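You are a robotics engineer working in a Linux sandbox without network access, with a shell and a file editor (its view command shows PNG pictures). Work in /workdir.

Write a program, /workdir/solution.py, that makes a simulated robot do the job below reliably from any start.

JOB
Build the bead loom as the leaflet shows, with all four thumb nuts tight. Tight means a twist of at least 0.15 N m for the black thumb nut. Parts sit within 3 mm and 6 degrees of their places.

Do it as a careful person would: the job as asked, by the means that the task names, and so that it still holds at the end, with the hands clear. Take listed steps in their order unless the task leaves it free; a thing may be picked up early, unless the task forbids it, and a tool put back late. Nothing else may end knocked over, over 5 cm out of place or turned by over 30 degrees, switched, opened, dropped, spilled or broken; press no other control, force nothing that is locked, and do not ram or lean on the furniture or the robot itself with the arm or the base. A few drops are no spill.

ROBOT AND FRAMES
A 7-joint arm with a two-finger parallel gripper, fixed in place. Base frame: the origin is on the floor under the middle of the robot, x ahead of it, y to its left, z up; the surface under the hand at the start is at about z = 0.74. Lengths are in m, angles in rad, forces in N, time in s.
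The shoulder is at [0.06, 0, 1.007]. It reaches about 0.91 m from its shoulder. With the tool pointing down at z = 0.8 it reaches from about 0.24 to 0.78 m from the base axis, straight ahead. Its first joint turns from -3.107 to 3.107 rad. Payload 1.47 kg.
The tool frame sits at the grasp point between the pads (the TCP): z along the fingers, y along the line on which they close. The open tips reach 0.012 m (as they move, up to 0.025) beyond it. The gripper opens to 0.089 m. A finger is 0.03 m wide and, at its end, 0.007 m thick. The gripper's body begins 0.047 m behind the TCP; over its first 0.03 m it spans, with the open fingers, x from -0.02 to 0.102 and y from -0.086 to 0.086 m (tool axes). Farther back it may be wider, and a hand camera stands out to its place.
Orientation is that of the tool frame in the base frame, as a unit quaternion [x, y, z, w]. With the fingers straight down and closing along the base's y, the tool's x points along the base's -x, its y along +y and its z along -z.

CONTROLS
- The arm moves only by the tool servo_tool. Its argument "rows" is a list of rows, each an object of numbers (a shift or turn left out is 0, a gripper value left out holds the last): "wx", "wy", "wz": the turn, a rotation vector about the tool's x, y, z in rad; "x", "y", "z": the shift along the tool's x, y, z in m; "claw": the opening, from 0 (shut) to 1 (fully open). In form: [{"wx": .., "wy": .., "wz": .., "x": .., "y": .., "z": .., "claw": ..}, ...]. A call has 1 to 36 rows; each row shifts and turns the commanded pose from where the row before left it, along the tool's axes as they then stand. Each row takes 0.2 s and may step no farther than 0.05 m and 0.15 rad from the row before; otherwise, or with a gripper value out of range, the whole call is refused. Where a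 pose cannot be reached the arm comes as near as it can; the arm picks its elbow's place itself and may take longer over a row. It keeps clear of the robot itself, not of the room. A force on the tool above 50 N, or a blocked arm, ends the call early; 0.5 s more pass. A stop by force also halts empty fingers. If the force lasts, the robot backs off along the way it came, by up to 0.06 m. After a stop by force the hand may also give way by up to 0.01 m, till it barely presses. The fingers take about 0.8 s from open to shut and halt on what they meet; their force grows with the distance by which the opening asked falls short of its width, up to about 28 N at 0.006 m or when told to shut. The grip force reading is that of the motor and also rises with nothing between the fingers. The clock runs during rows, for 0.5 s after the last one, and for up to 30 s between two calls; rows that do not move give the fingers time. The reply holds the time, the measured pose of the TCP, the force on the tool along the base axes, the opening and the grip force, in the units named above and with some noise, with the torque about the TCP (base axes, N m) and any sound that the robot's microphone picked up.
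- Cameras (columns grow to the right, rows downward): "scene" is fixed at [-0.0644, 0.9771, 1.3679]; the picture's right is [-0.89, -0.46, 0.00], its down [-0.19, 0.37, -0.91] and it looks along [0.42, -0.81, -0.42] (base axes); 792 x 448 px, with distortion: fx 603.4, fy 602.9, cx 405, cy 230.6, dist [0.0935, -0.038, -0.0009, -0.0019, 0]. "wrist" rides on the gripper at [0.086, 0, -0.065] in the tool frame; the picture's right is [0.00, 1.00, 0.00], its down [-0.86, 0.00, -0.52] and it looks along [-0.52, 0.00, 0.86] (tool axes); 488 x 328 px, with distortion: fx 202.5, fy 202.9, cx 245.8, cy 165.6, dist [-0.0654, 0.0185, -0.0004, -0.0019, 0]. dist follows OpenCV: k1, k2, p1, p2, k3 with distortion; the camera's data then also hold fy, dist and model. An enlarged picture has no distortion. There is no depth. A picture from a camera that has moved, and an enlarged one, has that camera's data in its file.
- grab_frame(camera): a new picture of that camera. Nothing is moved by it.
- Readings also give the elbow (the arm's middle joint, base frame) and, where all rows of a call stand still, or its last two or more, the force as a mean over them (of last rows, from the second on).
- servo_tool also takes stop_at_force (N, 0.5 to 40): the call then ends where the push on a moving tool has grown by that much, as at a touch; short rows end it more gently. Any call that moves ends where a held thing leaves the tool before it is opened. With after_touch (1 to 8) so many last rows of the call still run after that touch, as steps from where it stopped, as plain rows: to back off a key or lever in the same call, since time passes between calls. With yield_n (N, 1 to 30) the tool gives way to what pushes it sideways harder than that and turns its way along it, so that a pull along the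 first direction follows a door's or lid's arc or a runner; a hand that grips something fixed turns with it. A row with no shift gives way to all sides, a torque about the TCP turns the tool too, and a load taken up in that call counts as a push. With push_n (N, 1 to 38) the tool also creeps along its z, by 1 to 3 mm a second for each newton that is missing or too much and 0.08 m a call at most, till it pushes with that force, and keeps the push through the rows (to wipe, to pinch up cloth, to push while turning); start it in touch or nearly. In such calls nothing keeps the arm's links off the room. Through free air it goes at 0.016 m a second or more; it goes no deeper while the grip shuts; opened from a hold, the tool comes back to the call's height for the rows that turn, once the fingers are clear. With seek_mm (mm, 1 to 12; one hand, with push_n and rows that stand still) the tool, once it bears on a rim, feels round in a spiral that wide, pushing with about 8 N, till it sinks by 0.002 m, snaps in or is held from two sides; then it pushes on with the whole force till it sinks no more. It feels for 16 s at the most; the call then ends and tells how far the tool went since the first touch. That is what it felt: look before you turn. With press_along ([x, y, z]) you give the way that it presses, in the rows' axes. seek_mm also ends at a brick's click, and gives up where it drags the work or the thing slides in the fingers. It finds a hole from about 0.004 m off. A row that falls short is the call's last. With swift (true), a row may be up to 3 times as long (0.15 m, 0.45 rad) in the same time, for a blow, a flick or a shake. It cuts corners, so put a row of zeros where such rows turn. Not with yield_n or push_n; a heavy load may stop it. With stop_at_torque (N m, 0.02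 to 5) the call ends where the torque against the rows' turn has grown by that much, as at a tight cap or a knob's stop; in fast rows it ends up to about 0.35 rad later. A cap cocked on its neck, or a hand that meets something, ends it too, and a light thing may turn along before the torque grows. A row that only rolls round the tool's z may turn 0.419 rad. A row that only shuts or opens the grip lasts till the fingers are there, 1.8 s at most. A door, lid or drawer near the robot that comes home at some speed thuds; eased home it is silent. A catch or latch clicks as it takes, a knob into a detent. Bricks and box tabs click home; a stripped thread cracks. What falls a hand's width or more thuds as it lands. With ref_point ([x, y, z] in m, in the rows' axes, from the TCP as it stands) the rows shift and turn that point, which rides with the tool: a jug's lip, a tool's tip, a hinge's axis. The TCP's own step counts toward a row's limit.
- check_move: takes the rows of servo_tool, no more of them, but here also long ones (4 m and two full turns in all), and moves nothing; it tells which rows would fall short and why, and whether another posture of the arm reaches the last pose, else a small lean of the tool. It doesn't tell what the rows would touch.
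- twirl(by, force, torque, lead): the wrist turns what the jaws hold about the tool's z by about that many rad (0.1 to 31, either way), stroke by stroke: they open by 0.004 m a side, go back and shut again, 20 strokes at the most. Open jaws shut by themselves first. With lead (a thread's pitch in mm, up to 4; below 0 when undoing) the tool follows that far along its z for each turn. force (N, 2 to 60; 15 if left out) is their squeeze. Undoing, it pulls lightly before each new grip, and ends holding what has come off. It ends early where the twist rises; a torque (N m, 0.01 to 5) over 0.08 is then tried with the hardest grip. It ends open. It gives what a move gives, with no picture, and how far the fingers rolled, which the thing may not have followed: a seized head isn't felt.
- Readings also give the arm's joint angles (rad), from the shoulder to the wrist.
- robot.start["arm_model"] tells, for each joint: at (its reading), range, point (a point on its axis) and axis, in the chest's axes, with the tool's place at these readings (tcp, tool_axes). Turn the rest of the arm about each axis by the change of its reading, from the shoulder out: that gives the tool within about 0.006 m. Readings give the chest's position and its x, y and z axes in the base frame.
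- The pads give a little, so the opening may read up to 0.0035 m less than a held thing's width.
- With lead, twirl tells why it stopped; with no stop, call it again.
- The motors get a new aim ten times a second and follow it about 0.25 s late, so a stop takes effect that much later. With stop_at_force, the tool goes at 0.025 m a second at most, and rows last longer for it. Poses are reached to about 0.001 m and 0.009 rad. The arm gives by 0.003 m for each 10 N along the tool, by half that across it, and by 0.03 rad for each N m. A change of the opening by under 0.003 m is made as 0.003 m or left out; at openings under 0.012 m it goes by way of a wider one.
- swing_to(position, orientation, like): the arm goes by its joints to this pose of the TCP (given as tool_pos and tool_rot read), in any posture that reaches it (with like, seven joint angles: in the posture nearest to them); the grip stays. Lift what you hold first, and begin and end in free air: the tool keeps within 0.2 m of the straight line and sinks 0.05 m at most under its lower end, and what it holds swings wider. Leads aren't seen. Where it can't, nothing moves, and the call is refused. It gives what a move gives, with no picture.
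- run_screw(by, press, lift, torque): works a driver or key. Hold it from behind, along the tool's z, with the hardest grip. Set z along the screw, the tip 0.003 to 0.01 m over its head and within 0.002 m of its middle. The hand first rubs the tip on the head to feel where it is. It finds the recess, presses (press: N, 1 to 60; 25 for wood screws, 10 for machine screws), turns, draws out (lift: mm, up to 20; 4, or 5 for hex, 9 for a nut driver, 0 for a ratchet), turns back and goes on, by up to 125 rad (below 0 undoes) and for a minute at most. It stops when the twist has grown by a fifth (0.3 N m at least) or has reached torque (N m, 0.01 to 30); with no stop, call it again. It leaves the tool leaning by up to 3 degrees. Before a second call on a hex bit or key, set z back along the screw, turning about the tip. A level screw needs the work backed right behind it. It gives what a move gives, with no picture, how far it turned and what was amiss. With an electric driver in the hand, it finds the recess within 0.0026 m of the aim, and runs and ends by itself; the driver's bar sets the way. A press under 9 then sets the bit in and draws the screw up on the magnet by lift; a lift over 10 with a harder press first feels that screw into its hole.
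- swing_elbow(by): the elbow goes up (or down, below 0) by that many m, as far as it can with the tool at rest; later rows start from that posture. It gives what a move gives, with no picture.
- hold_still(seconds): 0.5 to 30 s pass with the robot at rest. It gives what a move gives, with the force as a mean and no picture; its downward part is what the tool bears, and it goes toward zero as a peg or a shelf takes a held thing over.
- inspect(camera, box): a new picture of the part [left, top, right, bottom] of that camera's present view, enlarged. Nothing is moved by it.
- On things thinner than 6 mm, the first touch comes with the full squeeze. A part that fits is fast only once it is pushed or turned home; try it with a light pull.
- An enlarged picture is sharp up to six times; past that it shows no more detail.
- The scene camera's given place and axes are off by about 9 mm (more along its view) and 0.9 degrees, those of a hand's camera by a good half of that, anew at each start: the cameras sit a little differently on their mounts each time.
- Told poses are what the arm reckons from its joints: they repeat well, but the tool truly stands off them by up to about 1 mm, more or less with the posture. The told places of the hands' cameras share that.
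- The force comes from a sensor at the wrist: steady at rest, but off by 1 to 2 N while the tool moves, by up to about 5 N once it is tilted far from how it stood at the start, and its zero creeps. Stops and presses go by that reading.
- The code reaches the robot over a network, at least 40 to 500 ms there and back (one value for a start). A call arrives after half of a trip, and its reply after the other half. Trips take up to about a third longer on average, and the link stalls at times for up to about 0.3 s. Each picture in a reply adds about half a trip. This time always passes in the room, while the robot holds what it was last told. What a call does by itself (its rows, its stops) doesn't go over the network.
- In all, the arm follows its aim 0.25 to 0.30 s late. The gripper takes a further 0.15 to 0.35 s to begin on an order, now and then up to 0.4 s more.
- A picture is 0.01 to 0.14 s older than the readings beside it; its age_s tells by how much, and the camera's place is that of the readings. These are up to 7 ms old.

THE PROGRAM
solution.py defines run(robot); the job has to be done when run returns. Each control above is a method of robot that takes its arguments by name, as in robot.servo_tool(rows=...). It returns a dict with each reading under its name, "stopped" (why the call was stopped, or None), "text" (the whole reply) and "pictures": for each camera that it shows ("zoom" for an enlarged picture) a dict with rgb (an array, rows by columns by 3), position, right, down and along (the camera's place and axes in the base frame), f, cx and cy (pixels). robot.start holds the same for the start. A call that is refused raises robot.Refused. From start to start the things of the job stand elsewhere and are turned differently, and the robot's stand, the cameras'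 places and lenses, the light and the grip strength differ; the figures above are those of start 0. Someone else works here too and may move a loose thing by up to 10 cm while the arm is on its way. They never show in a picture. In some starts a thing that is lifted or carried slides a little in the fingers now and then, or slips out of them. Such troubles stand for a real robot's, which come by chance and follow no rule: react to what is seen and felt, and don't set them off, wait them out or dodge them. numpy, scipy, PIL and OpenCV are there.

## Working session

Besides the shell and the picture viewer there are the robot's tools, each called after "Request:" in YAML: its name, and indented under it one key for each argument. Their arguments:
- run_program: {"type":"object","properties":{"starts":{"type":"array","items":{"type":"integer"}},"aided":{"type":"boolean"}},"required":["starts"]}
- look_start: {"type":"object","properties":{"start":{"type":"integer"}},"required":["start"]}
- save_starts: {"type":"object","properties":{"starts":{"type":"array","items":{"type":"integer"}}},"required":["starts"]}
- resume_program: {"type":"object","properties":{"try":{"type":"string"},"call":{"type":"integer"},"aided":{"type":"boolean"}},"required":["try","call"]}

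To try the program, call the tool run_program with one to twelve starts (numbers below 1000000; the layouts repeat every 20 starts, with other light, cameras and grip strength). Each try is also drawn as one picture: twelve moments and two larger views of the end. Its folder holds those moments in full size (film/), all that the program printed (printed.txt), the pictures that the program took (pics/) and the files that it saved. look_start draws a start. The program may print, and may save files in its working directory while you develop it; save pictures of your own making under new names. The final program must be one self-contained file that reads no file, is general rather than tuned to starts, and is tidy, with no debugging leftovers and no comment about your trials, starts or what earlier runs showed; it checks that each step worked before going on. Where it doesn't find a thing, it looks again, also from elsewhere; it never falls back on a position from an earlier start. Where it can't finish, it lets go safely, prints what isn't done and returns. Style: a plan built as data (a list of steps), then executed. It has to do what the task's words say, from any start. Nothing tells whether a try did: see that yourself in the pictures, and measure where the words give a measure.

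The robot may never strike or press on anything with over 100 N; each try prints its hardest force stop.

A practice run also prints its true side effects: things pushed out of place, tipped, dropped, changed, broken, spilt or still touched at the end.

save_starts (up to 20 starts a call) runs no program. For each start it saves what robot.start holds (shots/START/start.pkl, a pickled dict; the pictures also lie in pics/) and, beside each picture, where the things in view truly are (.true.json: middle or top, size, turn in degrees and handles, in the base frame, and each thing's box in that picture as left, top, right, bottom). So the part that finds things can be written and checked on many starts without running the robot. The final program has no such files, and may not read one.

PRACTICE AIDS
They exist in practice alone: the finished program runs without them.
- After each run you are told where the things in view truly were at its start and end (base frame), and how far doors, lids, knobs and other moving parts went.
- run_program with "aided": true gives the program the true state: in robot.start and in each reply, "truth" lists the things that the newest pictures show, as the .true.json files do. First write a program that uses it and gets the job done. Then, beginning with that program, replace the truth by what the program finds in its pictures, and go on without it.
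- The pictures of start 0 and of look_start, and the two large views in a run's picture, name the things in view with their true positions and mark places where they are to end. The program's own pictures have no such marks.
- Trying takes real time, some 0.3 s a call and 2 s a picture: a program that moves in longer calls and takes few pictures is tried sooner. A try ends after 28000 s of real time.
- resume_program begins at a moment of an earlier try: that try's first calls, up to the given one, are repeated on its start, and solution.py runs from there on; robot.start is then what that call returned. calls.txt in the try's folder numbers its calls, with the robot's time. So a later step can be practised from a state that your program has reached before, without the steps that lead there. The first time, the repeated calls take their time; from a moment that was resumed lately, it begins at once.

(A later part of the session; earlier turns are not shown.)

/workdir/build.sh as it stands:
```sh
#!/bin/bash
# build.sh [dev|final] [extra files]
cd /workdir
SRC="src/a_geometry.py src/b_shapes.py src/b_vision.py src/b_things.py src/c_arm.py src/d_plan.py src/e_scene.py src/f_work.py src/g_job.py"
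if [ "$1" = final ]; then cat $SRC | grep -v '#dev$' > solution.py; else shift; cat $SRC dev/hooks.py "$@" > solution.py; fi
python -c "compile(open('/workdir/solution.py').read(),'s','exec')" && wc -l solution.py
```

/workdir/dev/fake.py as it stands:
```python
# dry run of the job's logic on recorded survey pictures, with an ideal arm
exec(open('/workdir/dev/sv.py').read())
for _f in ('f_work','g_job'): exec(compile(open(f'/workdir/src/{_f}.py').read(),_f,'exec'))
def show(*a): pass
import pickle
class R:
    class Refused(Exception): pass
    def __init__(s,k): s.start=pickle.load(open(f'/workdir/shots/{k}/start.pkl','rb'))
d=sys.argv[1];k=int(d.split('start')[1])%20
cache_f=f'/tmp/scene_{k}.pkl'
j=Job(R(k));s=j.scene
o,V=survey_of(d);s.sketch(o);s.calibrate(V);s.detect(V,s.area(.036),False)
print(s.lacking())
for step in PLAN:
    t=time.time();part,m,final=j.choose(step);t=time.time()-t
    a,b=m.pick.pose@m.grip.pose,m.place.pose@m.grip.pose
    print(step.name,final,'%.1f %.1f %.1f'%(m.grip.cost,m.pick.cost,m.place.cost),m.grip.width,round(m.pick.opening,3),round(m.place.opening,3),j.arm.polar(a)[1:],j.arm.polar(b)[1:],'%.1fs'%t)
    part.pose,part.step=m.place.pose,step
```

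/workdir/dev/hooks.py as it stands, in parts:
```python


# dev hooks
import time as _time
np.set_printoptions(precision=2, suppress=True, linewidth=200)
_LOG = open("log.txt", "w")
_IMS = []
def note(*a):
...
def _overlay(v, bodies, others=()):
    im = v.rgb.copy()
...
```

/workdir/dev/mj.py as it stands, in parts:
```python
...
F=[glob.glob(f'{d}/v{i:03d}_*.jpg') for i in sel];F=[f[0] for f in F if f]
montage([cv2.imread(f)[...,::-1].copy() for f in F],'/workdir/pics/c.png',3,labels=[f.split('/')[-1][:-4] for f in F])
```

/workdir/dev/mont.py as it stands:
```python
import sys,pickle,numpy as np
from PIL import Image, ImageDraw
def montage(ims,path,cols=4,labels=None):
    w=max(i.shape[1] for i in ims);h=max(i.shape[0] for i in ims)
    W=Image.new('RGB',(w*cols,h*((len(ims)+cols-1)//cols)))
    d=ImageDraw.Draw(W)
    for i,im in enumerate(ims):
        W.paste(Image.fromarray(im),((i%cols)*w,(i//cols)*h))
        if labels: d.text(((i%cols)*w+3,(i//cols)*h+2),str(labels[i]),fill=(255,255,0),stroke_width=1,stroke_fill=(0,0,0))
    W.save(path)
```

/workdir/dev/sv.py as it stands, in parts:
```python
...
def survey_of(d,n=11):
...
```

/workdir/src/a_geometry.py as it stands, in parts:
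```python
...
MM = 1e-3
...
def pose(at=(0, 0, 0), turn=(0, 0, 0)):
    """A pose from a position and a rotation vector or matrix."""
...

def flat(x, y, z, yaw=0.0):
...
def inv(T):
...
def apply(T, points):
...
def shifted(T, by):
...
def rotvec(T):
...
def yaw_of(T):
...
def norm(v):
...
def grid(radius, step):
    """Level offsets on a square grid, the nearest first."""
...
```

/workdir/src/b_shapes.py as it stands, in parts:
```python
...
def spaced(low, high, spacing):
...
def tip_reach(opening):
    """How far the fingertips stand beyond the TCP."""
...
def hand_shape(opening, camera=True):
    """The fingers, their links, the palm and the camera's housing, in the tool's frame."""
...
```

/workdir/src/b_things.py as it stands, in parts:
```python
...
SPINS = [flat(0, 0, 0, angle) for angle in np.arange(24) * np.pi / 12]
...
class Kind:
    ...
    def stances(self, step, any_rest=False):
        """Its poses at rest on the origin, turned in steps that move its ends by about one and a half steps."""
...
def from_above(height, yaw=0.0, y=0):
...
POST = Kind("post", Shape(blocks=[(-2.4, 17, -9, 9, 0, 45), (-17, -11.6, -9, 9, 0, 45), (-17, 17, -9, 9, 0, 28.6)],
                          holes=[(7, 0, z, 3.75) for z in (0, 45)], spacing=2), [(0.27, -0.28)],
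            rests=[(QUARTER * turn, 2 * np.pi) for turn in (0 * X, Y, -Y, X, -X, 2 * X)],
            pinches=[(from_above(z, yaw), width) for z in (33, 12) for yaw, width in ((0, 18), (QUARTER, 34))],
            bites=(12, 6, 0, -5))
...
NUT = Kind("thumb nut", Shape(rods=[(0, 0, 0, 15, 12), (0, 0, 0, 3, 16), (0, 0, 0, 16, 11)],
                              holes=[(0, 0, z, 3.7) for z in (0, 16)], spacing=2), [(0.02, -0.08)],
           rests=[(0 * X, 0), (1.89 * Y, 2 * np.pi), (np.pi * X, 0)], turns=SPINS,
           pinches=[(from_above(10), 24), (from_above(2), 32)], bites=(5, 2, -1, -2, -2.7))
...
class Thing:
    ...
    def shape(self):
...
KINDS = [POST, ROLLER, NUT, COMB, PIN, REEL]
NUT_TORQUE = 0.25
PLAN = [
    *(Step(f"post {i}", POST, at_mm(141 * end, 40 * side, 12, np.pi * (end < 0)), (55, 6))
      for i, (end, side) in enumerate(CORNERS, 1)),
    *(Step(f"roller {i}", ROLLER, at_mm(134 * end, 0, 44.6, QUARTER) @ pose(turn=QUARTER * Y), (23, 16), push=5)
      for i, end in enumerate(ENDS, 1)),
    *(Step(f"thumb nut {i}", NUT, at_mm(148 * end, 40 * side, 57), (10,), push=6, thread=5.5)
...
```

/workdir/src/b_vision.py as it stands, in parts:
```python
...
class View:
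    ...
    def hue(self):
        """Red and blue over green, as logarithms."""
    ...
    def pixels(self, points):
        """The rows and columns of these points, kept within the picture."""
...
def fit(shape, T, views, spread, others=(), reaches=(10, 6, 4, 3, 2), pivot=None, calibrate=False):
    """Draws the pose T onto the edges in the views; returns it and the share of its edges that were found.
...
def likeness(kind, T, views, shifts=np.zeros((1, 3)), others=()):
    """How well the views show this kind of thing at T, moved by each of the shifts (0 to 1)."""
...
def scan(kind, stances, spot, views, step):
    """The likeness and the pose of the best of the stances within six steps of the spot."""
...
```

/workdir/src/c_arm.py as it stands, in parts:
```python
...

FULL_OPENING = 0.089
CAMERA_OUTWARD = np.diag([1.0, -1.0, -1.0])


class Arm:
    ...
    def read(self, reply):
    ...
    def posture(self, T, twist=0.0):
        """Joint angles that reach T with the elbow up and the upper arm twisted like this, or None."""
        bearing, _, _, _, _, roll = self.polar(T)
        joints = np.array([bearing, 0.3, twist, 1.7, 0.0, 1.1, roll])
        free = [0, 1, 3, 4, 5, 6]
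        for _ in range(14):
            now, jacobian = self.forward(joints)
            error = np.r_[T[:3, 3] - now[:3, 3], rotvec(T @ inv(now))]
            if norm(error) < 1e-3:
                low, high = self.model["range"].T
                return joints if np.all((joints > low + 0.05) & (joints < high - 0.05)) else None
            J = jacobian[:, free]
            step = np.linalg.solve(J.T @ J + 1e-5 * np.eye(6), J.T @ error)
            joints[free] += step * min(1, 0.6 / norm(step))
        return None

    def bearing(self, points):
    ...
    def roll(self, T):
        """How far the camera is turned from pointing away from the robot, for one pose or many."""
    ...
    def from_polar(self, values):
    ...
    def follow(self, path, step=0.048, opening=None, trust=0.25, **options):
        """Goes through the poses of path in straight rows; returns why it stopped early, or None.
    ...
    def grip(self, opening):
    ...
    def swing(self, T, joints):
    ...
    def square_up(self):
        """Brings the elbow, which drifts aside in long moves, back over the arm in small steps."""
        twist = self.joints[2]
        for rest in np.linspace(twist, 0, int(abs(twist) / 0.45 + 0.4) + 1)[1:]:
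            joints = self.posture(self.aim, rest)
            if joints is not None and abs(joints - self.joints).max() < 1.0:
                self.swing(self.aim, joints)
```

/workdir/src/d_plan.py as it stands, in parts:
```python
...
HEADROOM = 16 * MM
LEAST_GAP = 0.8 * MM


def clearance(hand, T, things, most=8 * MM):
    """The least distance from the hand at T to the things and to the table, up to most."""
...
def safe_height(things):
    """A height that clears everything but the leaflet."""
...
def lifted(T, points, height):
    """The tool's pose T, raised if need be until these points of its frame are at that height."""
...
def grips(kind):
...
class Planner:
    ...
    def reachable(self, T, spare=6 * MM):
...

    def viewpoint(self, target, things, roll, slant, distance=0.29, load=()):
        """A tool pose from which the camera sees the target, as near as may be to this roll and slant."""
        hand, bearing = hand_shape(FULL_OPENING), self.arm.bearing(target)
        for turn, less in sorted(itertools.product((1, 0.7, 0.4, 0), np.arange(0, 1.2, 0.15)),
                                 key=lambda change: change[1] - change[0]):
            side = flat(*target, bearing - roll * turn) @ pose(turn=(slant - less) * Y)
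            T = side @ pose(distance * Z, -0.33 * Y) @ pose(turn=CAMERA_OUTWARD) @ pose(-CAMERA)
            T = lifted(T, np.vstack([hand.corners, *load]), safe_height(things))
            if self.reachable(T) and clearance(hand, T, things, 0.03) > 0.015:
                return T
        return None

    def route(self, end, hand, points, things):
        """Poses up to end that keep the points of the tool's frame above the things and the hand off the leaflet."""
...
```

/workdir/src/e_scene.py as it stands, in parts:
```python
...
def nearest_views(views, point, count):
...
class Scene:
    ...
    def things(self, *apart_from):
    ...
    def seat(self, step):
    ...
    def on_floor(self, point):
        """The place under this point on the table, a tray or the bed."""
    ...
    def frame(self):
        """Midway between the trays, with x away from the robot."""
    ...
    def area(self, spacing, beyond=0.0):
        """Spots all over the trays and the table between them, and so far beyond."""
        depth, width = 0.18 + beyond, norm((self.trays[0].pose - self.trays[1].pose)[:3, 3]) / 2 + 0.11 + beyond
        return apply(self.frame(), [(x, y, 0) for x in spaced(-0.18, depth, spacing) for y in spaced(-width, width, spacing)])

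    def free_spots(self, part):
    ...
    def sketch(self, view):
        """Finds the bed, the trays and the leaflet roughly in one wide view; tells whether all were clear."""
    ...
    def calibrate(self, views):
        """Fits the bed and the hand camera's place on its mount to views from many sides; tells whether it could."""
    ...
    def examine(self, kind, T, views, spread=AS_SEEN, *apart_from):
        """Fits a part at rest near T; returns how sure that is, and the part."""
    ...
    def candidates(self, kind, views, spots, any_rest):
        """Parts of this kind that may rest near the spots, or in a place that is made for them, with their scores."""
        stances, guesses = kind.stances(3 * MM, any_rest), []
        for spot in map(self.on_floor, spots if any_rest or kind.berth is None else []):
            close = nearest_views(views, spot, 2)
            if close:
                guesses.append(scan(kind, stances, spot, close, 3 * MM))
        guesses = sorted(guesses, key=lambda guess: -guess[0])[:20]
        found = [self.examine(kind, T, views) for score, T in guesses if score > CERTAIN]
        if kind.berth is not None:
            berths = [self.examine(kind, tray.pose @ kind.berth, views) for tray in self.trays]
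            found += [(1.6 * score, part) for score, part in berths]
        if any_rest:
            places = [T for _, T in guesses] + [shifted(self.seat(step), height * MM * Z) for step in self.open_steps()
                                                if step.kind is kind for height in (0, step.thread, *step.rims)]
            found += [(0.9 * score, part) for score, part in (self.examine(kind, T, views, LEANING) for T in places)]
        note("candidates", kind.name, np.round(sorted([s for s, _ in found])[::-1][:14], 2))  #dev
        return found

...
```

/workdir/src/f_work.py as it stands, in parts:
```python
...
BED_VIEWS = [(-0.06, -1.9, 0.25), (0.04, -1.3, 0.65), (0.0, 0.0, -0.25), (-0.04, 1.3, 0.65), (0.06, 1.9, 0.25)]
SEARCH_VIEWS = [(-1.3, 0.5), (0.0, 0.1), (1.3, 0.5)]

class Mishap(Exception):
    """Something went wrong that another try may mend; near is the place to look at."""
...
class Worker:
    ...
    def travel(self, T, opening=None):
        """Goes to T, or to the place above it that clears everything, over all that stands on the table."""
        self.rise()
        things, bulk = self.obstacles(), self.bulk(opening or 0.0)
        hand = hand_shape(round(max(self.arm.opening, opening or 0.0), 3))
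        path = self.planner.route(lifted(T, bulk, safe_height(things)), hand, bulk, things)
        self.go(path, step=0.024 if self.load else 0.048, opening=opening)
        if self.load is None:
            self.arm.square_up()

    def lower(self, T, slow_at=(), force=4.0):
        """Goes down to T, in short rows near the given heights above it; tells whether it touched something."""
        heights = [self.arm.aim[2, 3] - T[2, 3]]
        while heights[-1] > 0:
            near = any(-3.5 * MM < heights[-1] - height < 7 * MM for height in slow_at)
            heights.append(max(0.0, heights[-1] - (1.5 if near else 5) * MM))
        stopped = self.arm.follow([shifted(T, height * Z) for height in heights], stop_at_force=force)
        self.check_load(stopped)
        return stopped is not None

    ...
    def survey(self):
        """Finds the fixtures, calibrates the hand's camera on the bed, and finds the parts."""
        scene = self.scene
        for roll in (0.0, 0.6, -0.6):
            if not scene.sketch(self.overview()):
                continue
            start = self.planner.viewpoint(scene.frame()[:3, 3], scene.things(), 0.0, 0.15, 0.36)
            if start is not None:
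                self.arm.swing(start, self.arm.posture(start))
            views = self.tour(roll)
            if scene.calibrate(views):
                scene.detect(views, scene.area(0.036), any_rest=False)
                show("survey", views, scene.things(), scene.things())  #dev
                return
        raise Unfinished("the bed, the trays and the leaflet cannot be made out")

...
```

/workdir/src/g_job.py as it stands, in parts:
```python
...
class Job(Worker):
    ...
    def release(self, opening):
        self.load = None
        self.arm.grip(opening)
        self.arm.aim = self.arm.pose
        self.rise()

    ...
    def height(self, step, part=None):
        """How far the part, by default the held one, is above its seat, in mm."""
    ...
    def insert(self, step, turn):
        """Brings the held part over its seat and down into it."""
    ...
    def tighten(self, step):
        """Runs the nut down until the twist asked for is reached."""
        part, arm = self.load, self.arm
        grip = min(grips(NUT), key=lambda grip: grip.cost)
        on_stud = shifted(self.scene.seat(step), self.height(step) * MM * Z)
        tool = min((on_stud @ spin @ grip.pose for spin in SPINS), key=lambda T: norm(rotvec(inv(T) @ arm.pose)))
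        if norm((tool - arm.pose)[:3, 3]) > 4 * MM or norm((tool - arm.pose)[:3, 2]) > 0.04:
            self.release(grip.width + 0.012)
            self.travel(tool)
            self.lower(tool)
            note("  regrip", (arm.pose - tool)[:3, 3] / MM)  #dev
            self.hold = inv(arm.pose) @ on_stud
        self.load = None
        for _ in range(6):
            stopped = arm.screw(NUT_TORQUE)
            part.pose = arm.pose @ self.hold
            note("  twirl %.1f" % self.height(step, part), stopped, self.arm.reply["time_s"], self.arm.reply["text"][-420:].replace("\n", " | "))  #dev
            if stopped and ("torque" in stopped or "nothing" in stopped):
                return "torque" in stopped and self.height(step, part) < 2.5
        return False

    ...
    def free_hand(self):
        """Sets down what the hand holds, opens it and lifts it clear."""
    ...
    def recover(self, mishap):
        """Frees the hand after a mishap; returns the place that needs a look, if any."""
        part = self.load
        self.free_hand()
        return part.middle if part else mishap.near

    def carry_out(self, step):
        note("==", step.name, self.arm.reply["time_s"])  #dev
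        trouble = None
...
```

```bash
cd /workdir; python - <<'E'
import re
def sub(f,a,b,n=1):
    s=open(f).read(); assert s.count(a)>=1,(f,a); open(f,'w').write(s.replace(a,b,n))
# wrist never near its singularity
sub('src/c_arm.py','''                low, high = self.model["range"].T
                return joints if np.all((joints > low + 0.05) & (joints < high - 0.05)) else None''',
'''                low, high = self.model["range"].T
                within = np.all((joints > low + 0.05) & (joints < high - 0.05))
                return joints if within and joints[5] > LEAST_WRIST_BEND else None''')
sub('src/c_arm.py','FULL_OPENING = 0.089\n','FULL_OPENING = 0.089\nLEAST_WRIST_BEND = 0.2\n')
sub('src/c_arm.py','''        """Brings the elbow, which drifts aside in long moves, back over the arm in small steps."""
        twist = self.joints[2]
        for rest in np.linspace(twist, 0, int(abs(twist) / 0.45 + 0.4) + 1)[1:]:
            joints = self.posture(self.aim, rest)
            if joints is not None and abs(joints - self.joints).max() < 1.0:
                self.swing(self.aim, joints)
''','''        """Brings the elbow, which drifts aside in long moves, back over the arm in small steps."""
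        twist = self.joints[2]
        for rest in np.linspace(twist, 0, int(abs(twist) / 0.45 + 0.4) + 1)[1:]:
            joints = self.posture(self.aim, rest)
            if joints is not None and abs(joints - self.joints).max() < 1.0:
                self.swing(self.aim, joints)

    def tangled(self):
        """Whether the arm has strayed far from the posture that all moves are planned for."""
        joints = self.posture(self.pose)
        return joints is None or abs(joints - self.joints).max() > 1.2
''')
sub('src/f_work.py','''        path = self.planner.route(lifted(T, bulk, safe_height(things)), hand, bulk, things)
''','''        end = lifted(T, bulk, safe_height(things))
        if not self.planner.reachable(end, 0):
            raise Mishap("the place is out of reach")
        path = self.planner.route(end, hand, bulk, things)
''')
sub('src/f_work.py','''    def lower(self, T,''','''    def go_home(self):
        """Swings the empty hand, from high up, to a place over the middle of the table."""
        arm = self.arm
        arm.follow([shifted(arm.aim, max(0.0, HOME_HEIGHT - arm.aim[2, 3]) * Z)], step=0.024)
        home = arm.from_polar([arm.bearing(self.scene.frame()[:3, 3]), 0.38, HOME_HEIGHT, 0, 0, 0])
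        arm.swing(home, arm.posture(home))

    def lower(self, T,''')
sub('src/f_work.py','''            start = self.planner.viewpoint(scene.frame()[:3, 3], scene.things(), 0.0, 0.15, 0.36)
            if start is not None:
                self.arm.swing(start, self.arm.posture(start))
''','''            self.go_home()
''')
sub('src/f_work.py','SEARCH_VIEWS =','HOME_HEIGHT = 1.04\nSEARCH_VIEWS =')
sub('src/g_job.py','''        self.free_hand()
        return part.middle''','''        self.free_hand()
        if self.arm.tangled():
            note("  tangled", self.arm.joints)  #dev
            self.go_home()
        return part.middle''')
sub('src/g_job.py','''        grip = min(grips(NUT), key=lambda grip: grip.cost)
        on_stud = shifted(self.scene.seat(step), self.height(step) * MM * Z)
        tool = min((on_stud @ spin @ grip.pose for spin in SPINS), key=lambda T: norm(rotvec(inv(T) @ arm.pose)))
        if norm((tool - arm.pose)[:3, 3]) > 4 * MM or norm((tool - arm.pose)[:3, 2]) > 0.04:
            self.release(grip.width + 0.012)
''','''        on_stud = shifted(self.scene.seat(step), self.height(step) * MM * Z)
        tool = self.planner.turning_pose(on_stud @ from_above(5.5) @ pose(-tip_reach(NUT_WIDTH) * Z), self.scene.leaflet)
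        if norm((tool - arm.pose)[:3, 3]) > 4 * MM or norm(rotvec(inv(tool) @ arm.pose) * (1, 1, 0.1)) > 0.04:
            self.release(max(self.width, NUT_WIDTH) + 0.012)
''')
sub('src/d_plan.py','''    def viewpoint(self''','''    def turning_pose(self, T, leaflet):
        """T, rolled as little as will keep the hand off the leaflet while it turns a nut."""
        def cost(tool):
            sweep = [tool @ flat(0, 0, 0, angle) for angle in np.linspace(0, TWIRL_STROKE, 10)]
            gap = min(clearance(hand_shape(0.036), swept, [leaflet], 0.015) for swept in sweep)
            return abs(self.arm.roll(tool)) - 500 * gap

        return min((T @ flat(0, 0, 0, roll - self.arm.roll(T)) for roll in np.linspace(-2.6, 0.3, 30)), key=cost)

    def viewpoint(self''')
sub('src/d_plan.py','LEAST_GAP = 0.8 * MM\n','LEAST_GAP = 0.8 * MM\nTWIRL_STROKE = 2.7\n')
sub('src/b_things.py','NUT_TORQUE = 0.25\n','NUT_WIDTH, NUT_TORQUE = 24 * MM, 0.25\n')
sub('src/e_scene.py','''        for spot in map(self.on_floor, spots if any_rest or kind.berth is None else []):
            close = nearest_views(views, spot, 2)
            if close:
                guesses.append(scan(kind, stances, spot, close, 3 * MM))
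''','''        for spot in spots if any_rest or kind.berth is None else []:
            for floor in {self.on_floor(spot + offset)[2] for offset in grid(0.018, 0.018)}:
                close = nearest_views(views, np.r_[spot[:2], floor], 2)
                if close:
                    guesses.append(scan(kind, stances, np.r_[spot[:2], floor], close, 3 * MM))
''')
E
./build.sh dev; cat > /tmp/t.py <<'E'
exec(open('/workdir/dev/fake.py').read().split("for step in PLAN")[0])
for st in PLAN[6:10]:
    T=s.seat(st)@from_above(5.5)@pose(-tip_reach(.024)*Z)
    tool=j.planner.turning_pose(T,s.leaflet)
    print(st.name,j.arm.roll(tool),j.arm.posture(tool),[round(1000*clearance(hand_shape(.036),tool@flat(0,0,0,a),[s.leaflet],.1)) for a in np.arange(0,6.2,.5)])
h=j.arm.from_polar([j.arm.bearing(s.frame()[:3,3]),.38,1.04,0,0,0]);print(j.arm.posture(h),clearance(hand_shape(.089),h,[s.leaflet],.3))
E
(python /tmp/t.py runs/013_start44 | tail -28 | cut -c1-200 ) & (python /tmp/t.py runs/013_start48 | tail -6 | cut -c1-200); wait
```

```text
1592 solution.py
  adopt post 0.597 [166.859 641.826 766.653] up [-0.001 -0.001  1.   ] red 0.0
  adopt comb 0.595 [647.411 199.843 774.93 ] up [0. 0. 1.] red 0.0
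  adopt thumb nut 0.587 [ 24.141 559.476 752.01 ] up [-0. -0.  1.] red 0.0
  adopt thumb nut 0.574 [634.939  26.721 752.079] up [-0. -0.  1.] red 0.0
  adopt thumb nut 0.573 [558.192  28.435 751.981] up [0. 0. 1.] red 0.0
  adopt comb 0.56 [182.198 667.787 775.128] up [ 0. -0.  1.] red 0.0
  adopt pin 0.487 [711.03  144.573 773.486] up [0.001 0.001 1.   ] red 0.0
[Kind(name='post', shape=<__main__.Shape object at 0x7ff02adfe520>, hues=[(0.27, -0.28)], rests=[(array([0., 0., 0.]), 6.283185307179586), (array([0.   , 1.571, 0.   ]), 6.283185307179586), (array([-0
       [0., 1., 0., 0.],
       [0., 0., 1., 0.],
       [0., 0., 0., 1.]])], pinches=[(array([[ 1.   ,  0.   ,  0.   ,  0.   ],
       [ 0.   , -1.   , -0.   ,  0.   ],
       [ 0.   ,  0.   , -1.   ,  0.033],
       [ 0.   ,  0.   ,  0.   ,  1.   ]]), 18), (array([[ 0.   ,  1.   ,  0.   ,  0.   ],
       [ 1.   , -0.   , -0.   ,  0.   ],
       [ 0.   ,  0.   , -1.   ,  0.033],
       [ 0.   ,  0.   ,  0.   ,  1.   ]]), 34), (array([[ 1.   ,  0.   ,  0.   ,  0.   ],
       [ 0.   , -1.   , -0.   ,  0.   ],
       [ 0.   ,  0.   , -1.   ,  0.012],
       [ 0.   ,  0.   ,  0.   ,  1.   ]]), 18), (array([[ 0.   ,  1.   ,  0.   ,  0.   ],
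       [ 1.   , -0.   , -0.   ,  0.   ],
       [ 0.   ,  0.   , -1.   ,  0.012],
       [ 0.   ,  0.   ,  0.   ,  1.   ]]), 34)], bites=(12, 6, 0, -5), berth=None)]
thumb nut 1 -8.881784197001252e-16 [ 1.108  0.466  0.     1.84  -0.001  0.836  0.001] [62, 62, 62, 62, 62, 62, 62, 62, 62, 62, 62, 62, 62]
thumb nut 2 -4.440892098500626e-16 [ 0.983  0.572  0.     1.668 -0.001  0.901  0.001] [25, 27, 47, 53, 52, 59, 62, 62, 59, 52, 53, 49, 27]
thumb nut 3 -4.440892098500626e-16 [ 0.736 -0.292  0.     2.798 -0.002  0.635  0.002] [62, 62, 62, 62, 62, 62, 62, 62, 62, 62, 62, 62, 62]
thumb nut 4 -8.881784197001252e-16 [ 0.577 -0.088  0.     2.597 -0.002  0.633  0.002] [62, 62, 62, 62, 62, 62, 62, 62, 62, 62, 62, 62, 62]
[ 0.837 -0.335  0.     2.169 -0.     1.308 -0.   ] 0.2879910723774102
[]
thumb nut 1 -4.440892098500626e-16 [ 0.709  0.651  0.     1.536 -0.     0.953 -0.   ] [43, 54, 63, 63, 63, 63, 63, 63, 63, 63, 63, 54, 43]
thumb nut 2 -4.440892098500626e-16 [ 0.595  0.778  0.     1.32   0.     1.042 -0.   ] [27, 43, 55, 55, 58, 63, 63, 62, 55, 57, 56, 33, 28]
thumb nut 3 0.0 [ 0.402 -0.105  0.     2.616  0.001  0.629 -0.001] [62, 62, 62, 62, 62, 62, 62, 62, 62, 62, 62, 62, 62]
thumb nut 4 0.0 [ 0.253  0.06   0.     2.422  0.001  0.658 -0.001] [62, 62, 62, 62, 62, 62, 62, 62, 62, 62, 62, 62, 62]
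[ 0.64  -0.336  0.     2.17  -0.     1.307 -0.   ] 0.2879910723774102
```

```bash
cd /workdir; cat > /tmp/t.py <<'E'
exec(open('/workdir/dev/fake.py').read().split("o,V=survey_of")[0])
o,V=survey_of(d);s.sketch(o);s.calibrate(V)
T=flat(.452,.118,s.bed.pose[2,3])
close=nearest_views(V,T[:3,3],4);print([V.index(v) for v in close])
for vs in (close[:2],close[:3],close):
    sc,T1=scan(POST,POST.stances(.003),T[:3,3],vs,.003);print(sc,T1[:3,3],yaw_of(T1))
    sc,p=s.examine(POST,T1,V);print(sc,p.middle,yaw_of(p.pose))
ims=[]
exec(open('/workdir/dev/hooks.py').read().replace('open("log.txt", "w")','sys.stdout'))
from mont import montage
montage([_overlay(v,[p]) for v in close],'/workdir/pics/c.png',2)
for v in close: print(likeness(POST,p.pose,[v]), v.hue[v.pixels(apply(p.pose,POST.shape.core))].mean(0), fit(POST.shape,p.pose,[v],[1e-6]*6,reaches=(2,))[1])
E
PYTHONPATH=dev python /tmp/t.py runs/013_start44
```

```text
Traceback (most recent call last):
  File "/tmp/t.py", line 1, in <module>
    exec(open('/workdir/dev/fake.py').read().split("o,V=survey_of")[0])
    ~~~~^^^^^^^^^^^^^^^^^^^^^^^^^^^^^^^^^^^^^^^^^^^^^^^^^^^^^^^^^^^^^^^
  File "<string>", line 2, in <module>
  File "<string>", line 3, in <module>
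  File "<string>", line 4, in <module>
  File "a_geometry", line 7, in <module>
    sc,p=s.examine(POST,T1,V);print(sc,p.middle,yaw_of(p.pose))
    ^^^^^^
ModuleNotFoundError: No module named 'cv2'
```

View /workdir/pics/c.png

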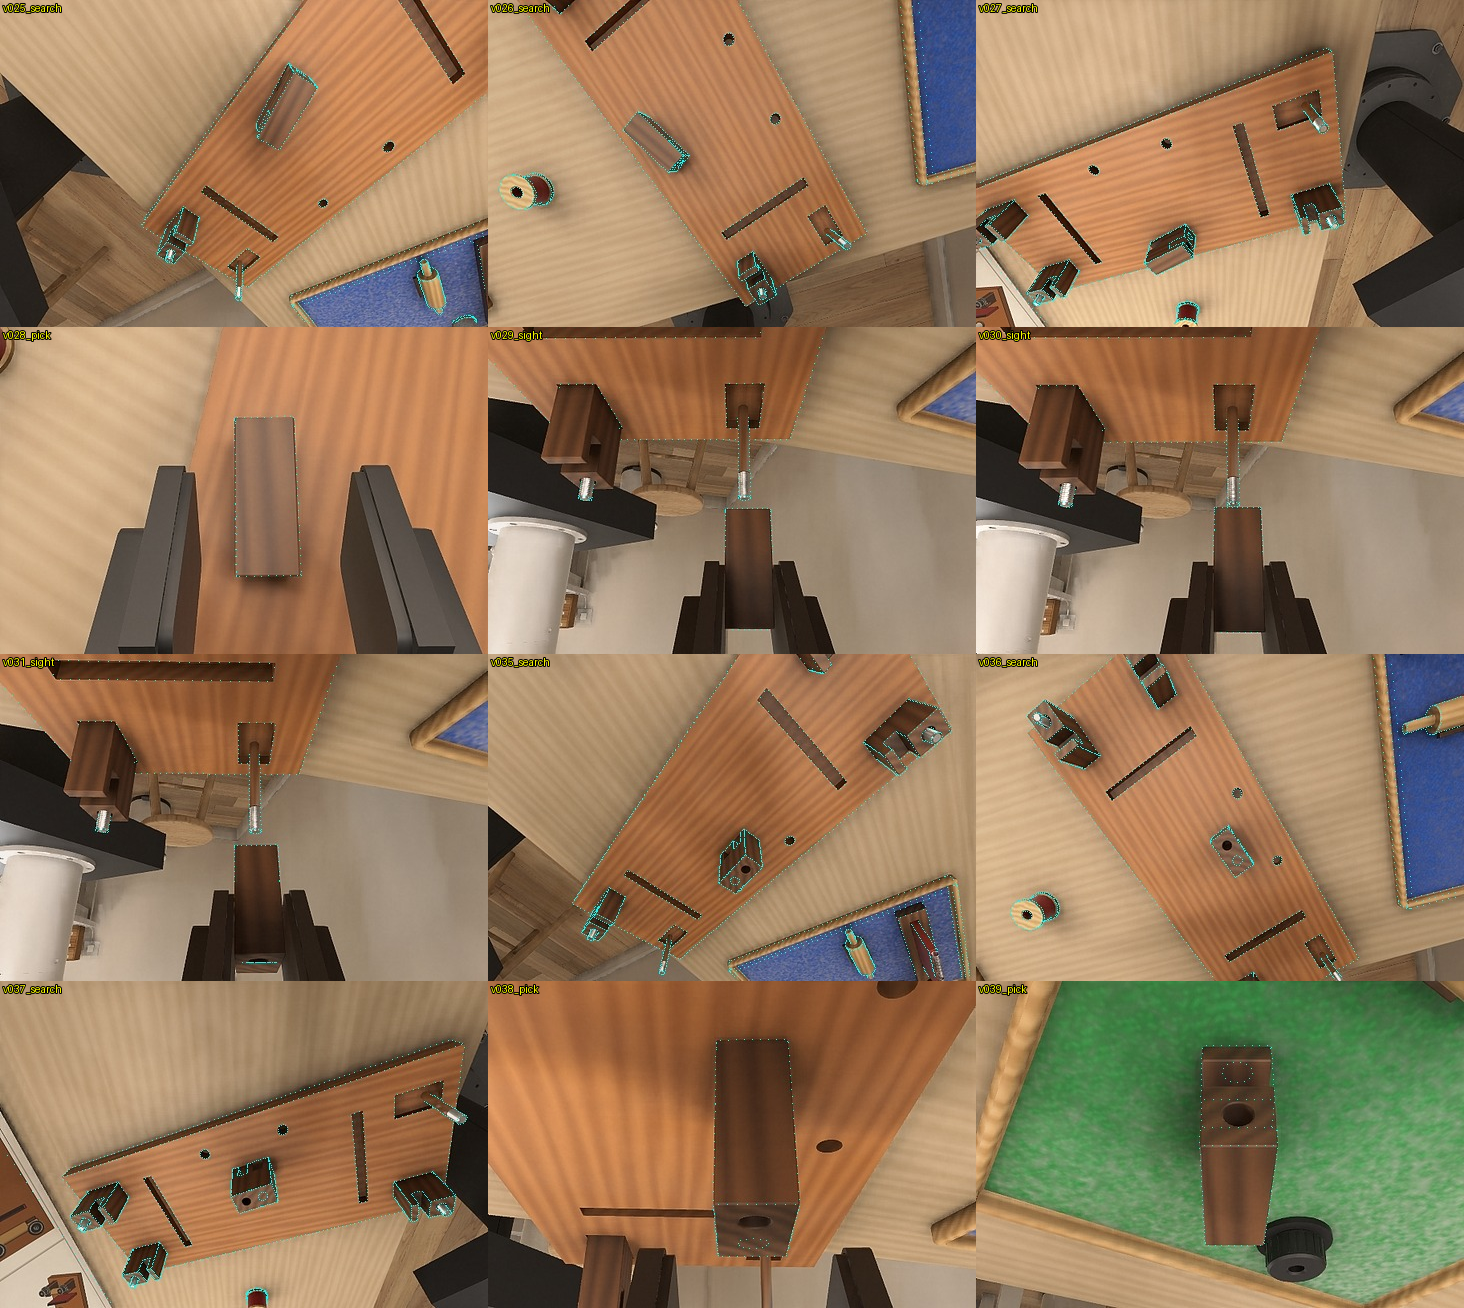

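```bash
cd /workdir; sed -i '1i import sys; sys.path.insert(0,"/workdir/dev")' /tmp/t.py; python /tmp/t.py runs/013_start44
```

```text
sketch [0.57  0.391 0.428 0.723]
calibrated 0.823
tray 0.78 0.025 0.513
tray 0.761 0.041 0.622
[8, 9, 3]
0.6673806783219198 [0.452 0.118 0.739] 1.0188949146777708
0.609097911709426 [0.453 0.117 0.762] 1.116663222325948
0.6419260969473379 [0.452 0.118 0.739] 1.1887107337907326
0.609097911709426 [0.453 0.117 0.762] 1.1170293142824308
0.6419260969473379 [0.452 0.118 0.739] 1.1887107337907326
0.609097911709426 [0.453 0.117 0.762] 1.1170293142824308
[0.67] [ 0.31 -0.29] 0.8237547892720306
[0.74] [ 0.33 -0.27] 0.8785046728971962
[0.63] [ 0.34 -0.34] 0.8114754098360656
```

```bash
cd /workdir; cat > /tmp/t.py <<'E'
import sys; sys.path.insert(0,"/workdir/dev")
exec(open('/workdir/dev/fake.py').read().split("o,V=survey_of")[0])
o,V=survey_of(d);s.sketch(o);s.calibrate(V)
print(apply(inv(s.frame()),[.452,.118,.74]), [apply(inv(t.pose),[.452,.118,.74]) for t in s.trays])
for spot in s.area(.036):
    if norm((spot-(.452,.118,0))[:2])<.04:
        for floor in {s.on_floor(spot + offset)[2] for offset in grid(0.018, 0.018)}:
            p=np.r_[spot[:2],floor];close=nearest_views(V,p,2)
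            sc,T1=scan(POST,POST.stances(.003),p,close,.003);print(p,[V.index(v) for v in close],sc,T1[:3,3],yaw_of(T1))
E
python /tmp/t.py runs/013_start44
```

```text
sketch [0.57  0.391 0.428 0.723]
calibrated 0.823
tray 0.78 0.025 0.513
tray 0.761 0.041 0.622
[-0.108 -0.218  0.001] [array([-0.121, -0.546,  0.001]), array([-0.1  ,  0.119,  0.001])]
[0.454 0.091 0.739] [8, 9] 0.37785902215695416 [0.451 0.109 0.739] 1.1887107337907326
[0.454 0.091 0.744] [8, 9] 0.3454958697434512 [0.454 0.109 0.744] 1.3585265529036943
[0.428 0.117 0.739] [8, 5] 0.378740391441773 [0.446 0.117 0.739] 0.8490790955648089
[0.479 0.117 0.739] [8, 9] 0.40487470252921803 [0.461 0.12  0.739] 2.547237286694427
[0.479 0.117 0.744] [8, 9] 0.38910375476283265 [0.461 0.123 0.744] 2.547237286694427
[0.453 0.143 0.739] [8, 9] 0.4157288012135449 [0.447 0.128 0.739] -0.5094474573388859
```

```bash
cd /workdir; cat > dev/ed.py <<'E'
def sub(f,a,b,n=1):
    f='/workdir/src/'+f+'.py'
    s=open(f).read(); assert s.count(a)>=1,(f,a); open(f,'w').write(s.replace(a,b,n))
E
python - <<'E'
exec(open('dev/ed.py').read())
sub('e_scene','''        depth, width = 0.18 + beyond, norm((self.trays[0].pose - self.trays[1].pose)[:3, 3]) / 2 + 0.11 + beyond
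        return apply(self.frame(), [(x, y, 0) for x in spaced(-0.18, depth, spacing) for y in spaced(-width, width, spacing)])
''','''        frame, width = self.frame(), norm((self.trays[0].pose - self.trays[1].pose)[:3, 3]) / 2 + 0.11 + beyond
        spots = frame[:3, 3] + grid(0.7, spacing)
        x, y, _ = apply(inv(frame), spots).T
        return spots[(x > -0.19) & (x < 0.19 + beyond) & (abs(y) < width)]
''')
E
./build.sh dev; time python dev/fake.py runs/013_start44 | cut -c1-150 | tail -20
```

```text
1594 solution.py
  adopt thumb nut 0.574 [634.942  26.725 752.081] up [-0. -0.  1.] red 0.0
  adopt comb 0.56 [182.198 667.787 775.128] up [ 0. -0.  1.] red 0.0
  adopt pin 0.487 [711.03  144.573 773.486] up [0.001 0.001 1.   ] red 0.0
[]
post 1 True 1.3 0.0 1.1 0.034 0.048 0.042 [0.641 0.796 0.001 0.    0.316] [ 0.558  0.803 -0.001  0.    -1.98 ] 0.4s
post 2 True 0.6 0.1 1.3 0.034 0.048 0.042 [0.589 0.781 0.001 0.001 0.749] [ 0.59   0.788 -0.001  0.    -2.089] 0.0s
post 3 True 0.5 2.0 0.1 0.018000000000000002 0.032 0.026 [ 0.41   0.785 -0.001 -0.     2.315] [ 0.313  0.797 -0.001 -0.    -0.744] 0.0s
post 4 True 0.4 0.0 0.1 0.018000000000000002 0.032 0.026 [ 0.497  0.781  0.     0.    -0.123] [ 0.372  0.788 -0.001 -0.    -0.903] 0.0s
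roller 1 True 2.3 0.2 0.2 0.0209 0.035 0.029 [ 0.629  0.778 -0.     0.    -0.915] [ 0.565  0.807 -0.001  0.     1.108] 0.2s
roller 2 True 2.3 0.3 0.1 0.0209 0.035 0.029 [0.554 0.778 0.    0.    1.005] [ 0.346  0.807 -0.001 -0.     0.755] 0.1s
thumb nut 1 True 1.1 0.1 0.0 0.024 0.038 0.032 [ 0.496  0.774 -0.    -0.    -0.076] [ 0.561  0.826 -0.001  0.    -0.388] 0.2s
thumb nut 2 True 1.1 0.4 0.0 0.024 0.038 0.032 [ 0.561  0.774  0.     0.    -0.721] [ 0.596  0.826 -0.001  0.    -0.512] 0.2s
thumb nut 3 True 1.1 0.1 0.1 0.024 0.038 0.032 [ 0.499  0.774 -0.    -0.     0.057] [ 0.308  0.826 -0.001 -0.    -0.76 ] 0.2s
thumb nut 4 True 1.6 0.1 0.1 0.024 0.038 0.032 [ 0.567  0.774 -0.     0.     0.58 ] [ 0.358  0.826 -0.001 -0.     0.133] 0.2s
comb 1 True 0.5 0.1 0.1 0.0078 0.022 0.016 [ 0.679  0.805 -0.    -0.    -1.009] [ 0.53   0.806 -0.001  0.     1.075] 0.3s
comb 2 True 0.5 0.1 0.1 0.0078 0.022 0.016 [ 0.62   0.805  0.    -0.     1.039] [ 0.374  0.806 -0.001 -0.     0.831] 0.0s
pin 1 True 0.5 0.0 0.0 0.008 0.022 0.016 [ 0.634  0.801  0.    -0.    -0.059] [ 0.506  0.8   -0.001 -0.    -0.116] 0.5s
pin 2 True 0.5 0.0 0.0 0.008 0.022 0.016 [ 0.667  0.801  0.001  0.    -0.114] [ 0.452  0.8   -0.001 -0.     0.054] 0.3s
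red reel True 1.3 0.1 0.0 0.03 0.044 0.038 [ 0.526  0.779 -0.    -0.    -1.004] [ 0.506  0.792 -0.001 -0.    -0.116] 0.6s
white reel True 1.4 0.1 0.0 0.03 0.044 0.038 [ 0.441  0.785  0.001 -0.     0.13 ] [ 0.452  0.798 -0.001 -0.     0.054] 0.3s
real	1m2.561s
user	1m2.521s
sys	0m0.238s
```

```bash
cd /workdir; python - <<'E'
exec(open('dev/ed.py').read())
sub('d_plan','''        """T, rolled as little as will keep the hand off the leaflet while it turns a nut."""''','''        """T, rolled so that the hand turns as little as may be and keeps off the leaflet while it works a nut."""''')
sub('d_plan','return abs(self.arm.roll(tool)) - 500 * gap','return abs(self.arm.roll(tool) - self.arm.roll(self.arm.pose)) - 500 * gap')
sub('g_job','''        self.load = None
        for _ in range(6):''','''        self.load = None
        note("  twirl from", arm.joints)  #dev
        for _ in range(6):''')
sub('g_job','''self.arm.reply["text"][-420:].replace("\\n", " | "))''','''self.arm.reply["text"][-330:].replace("\\n", " | "))''')
E
./build.sh dev
```

```text
1595 solution.py
```

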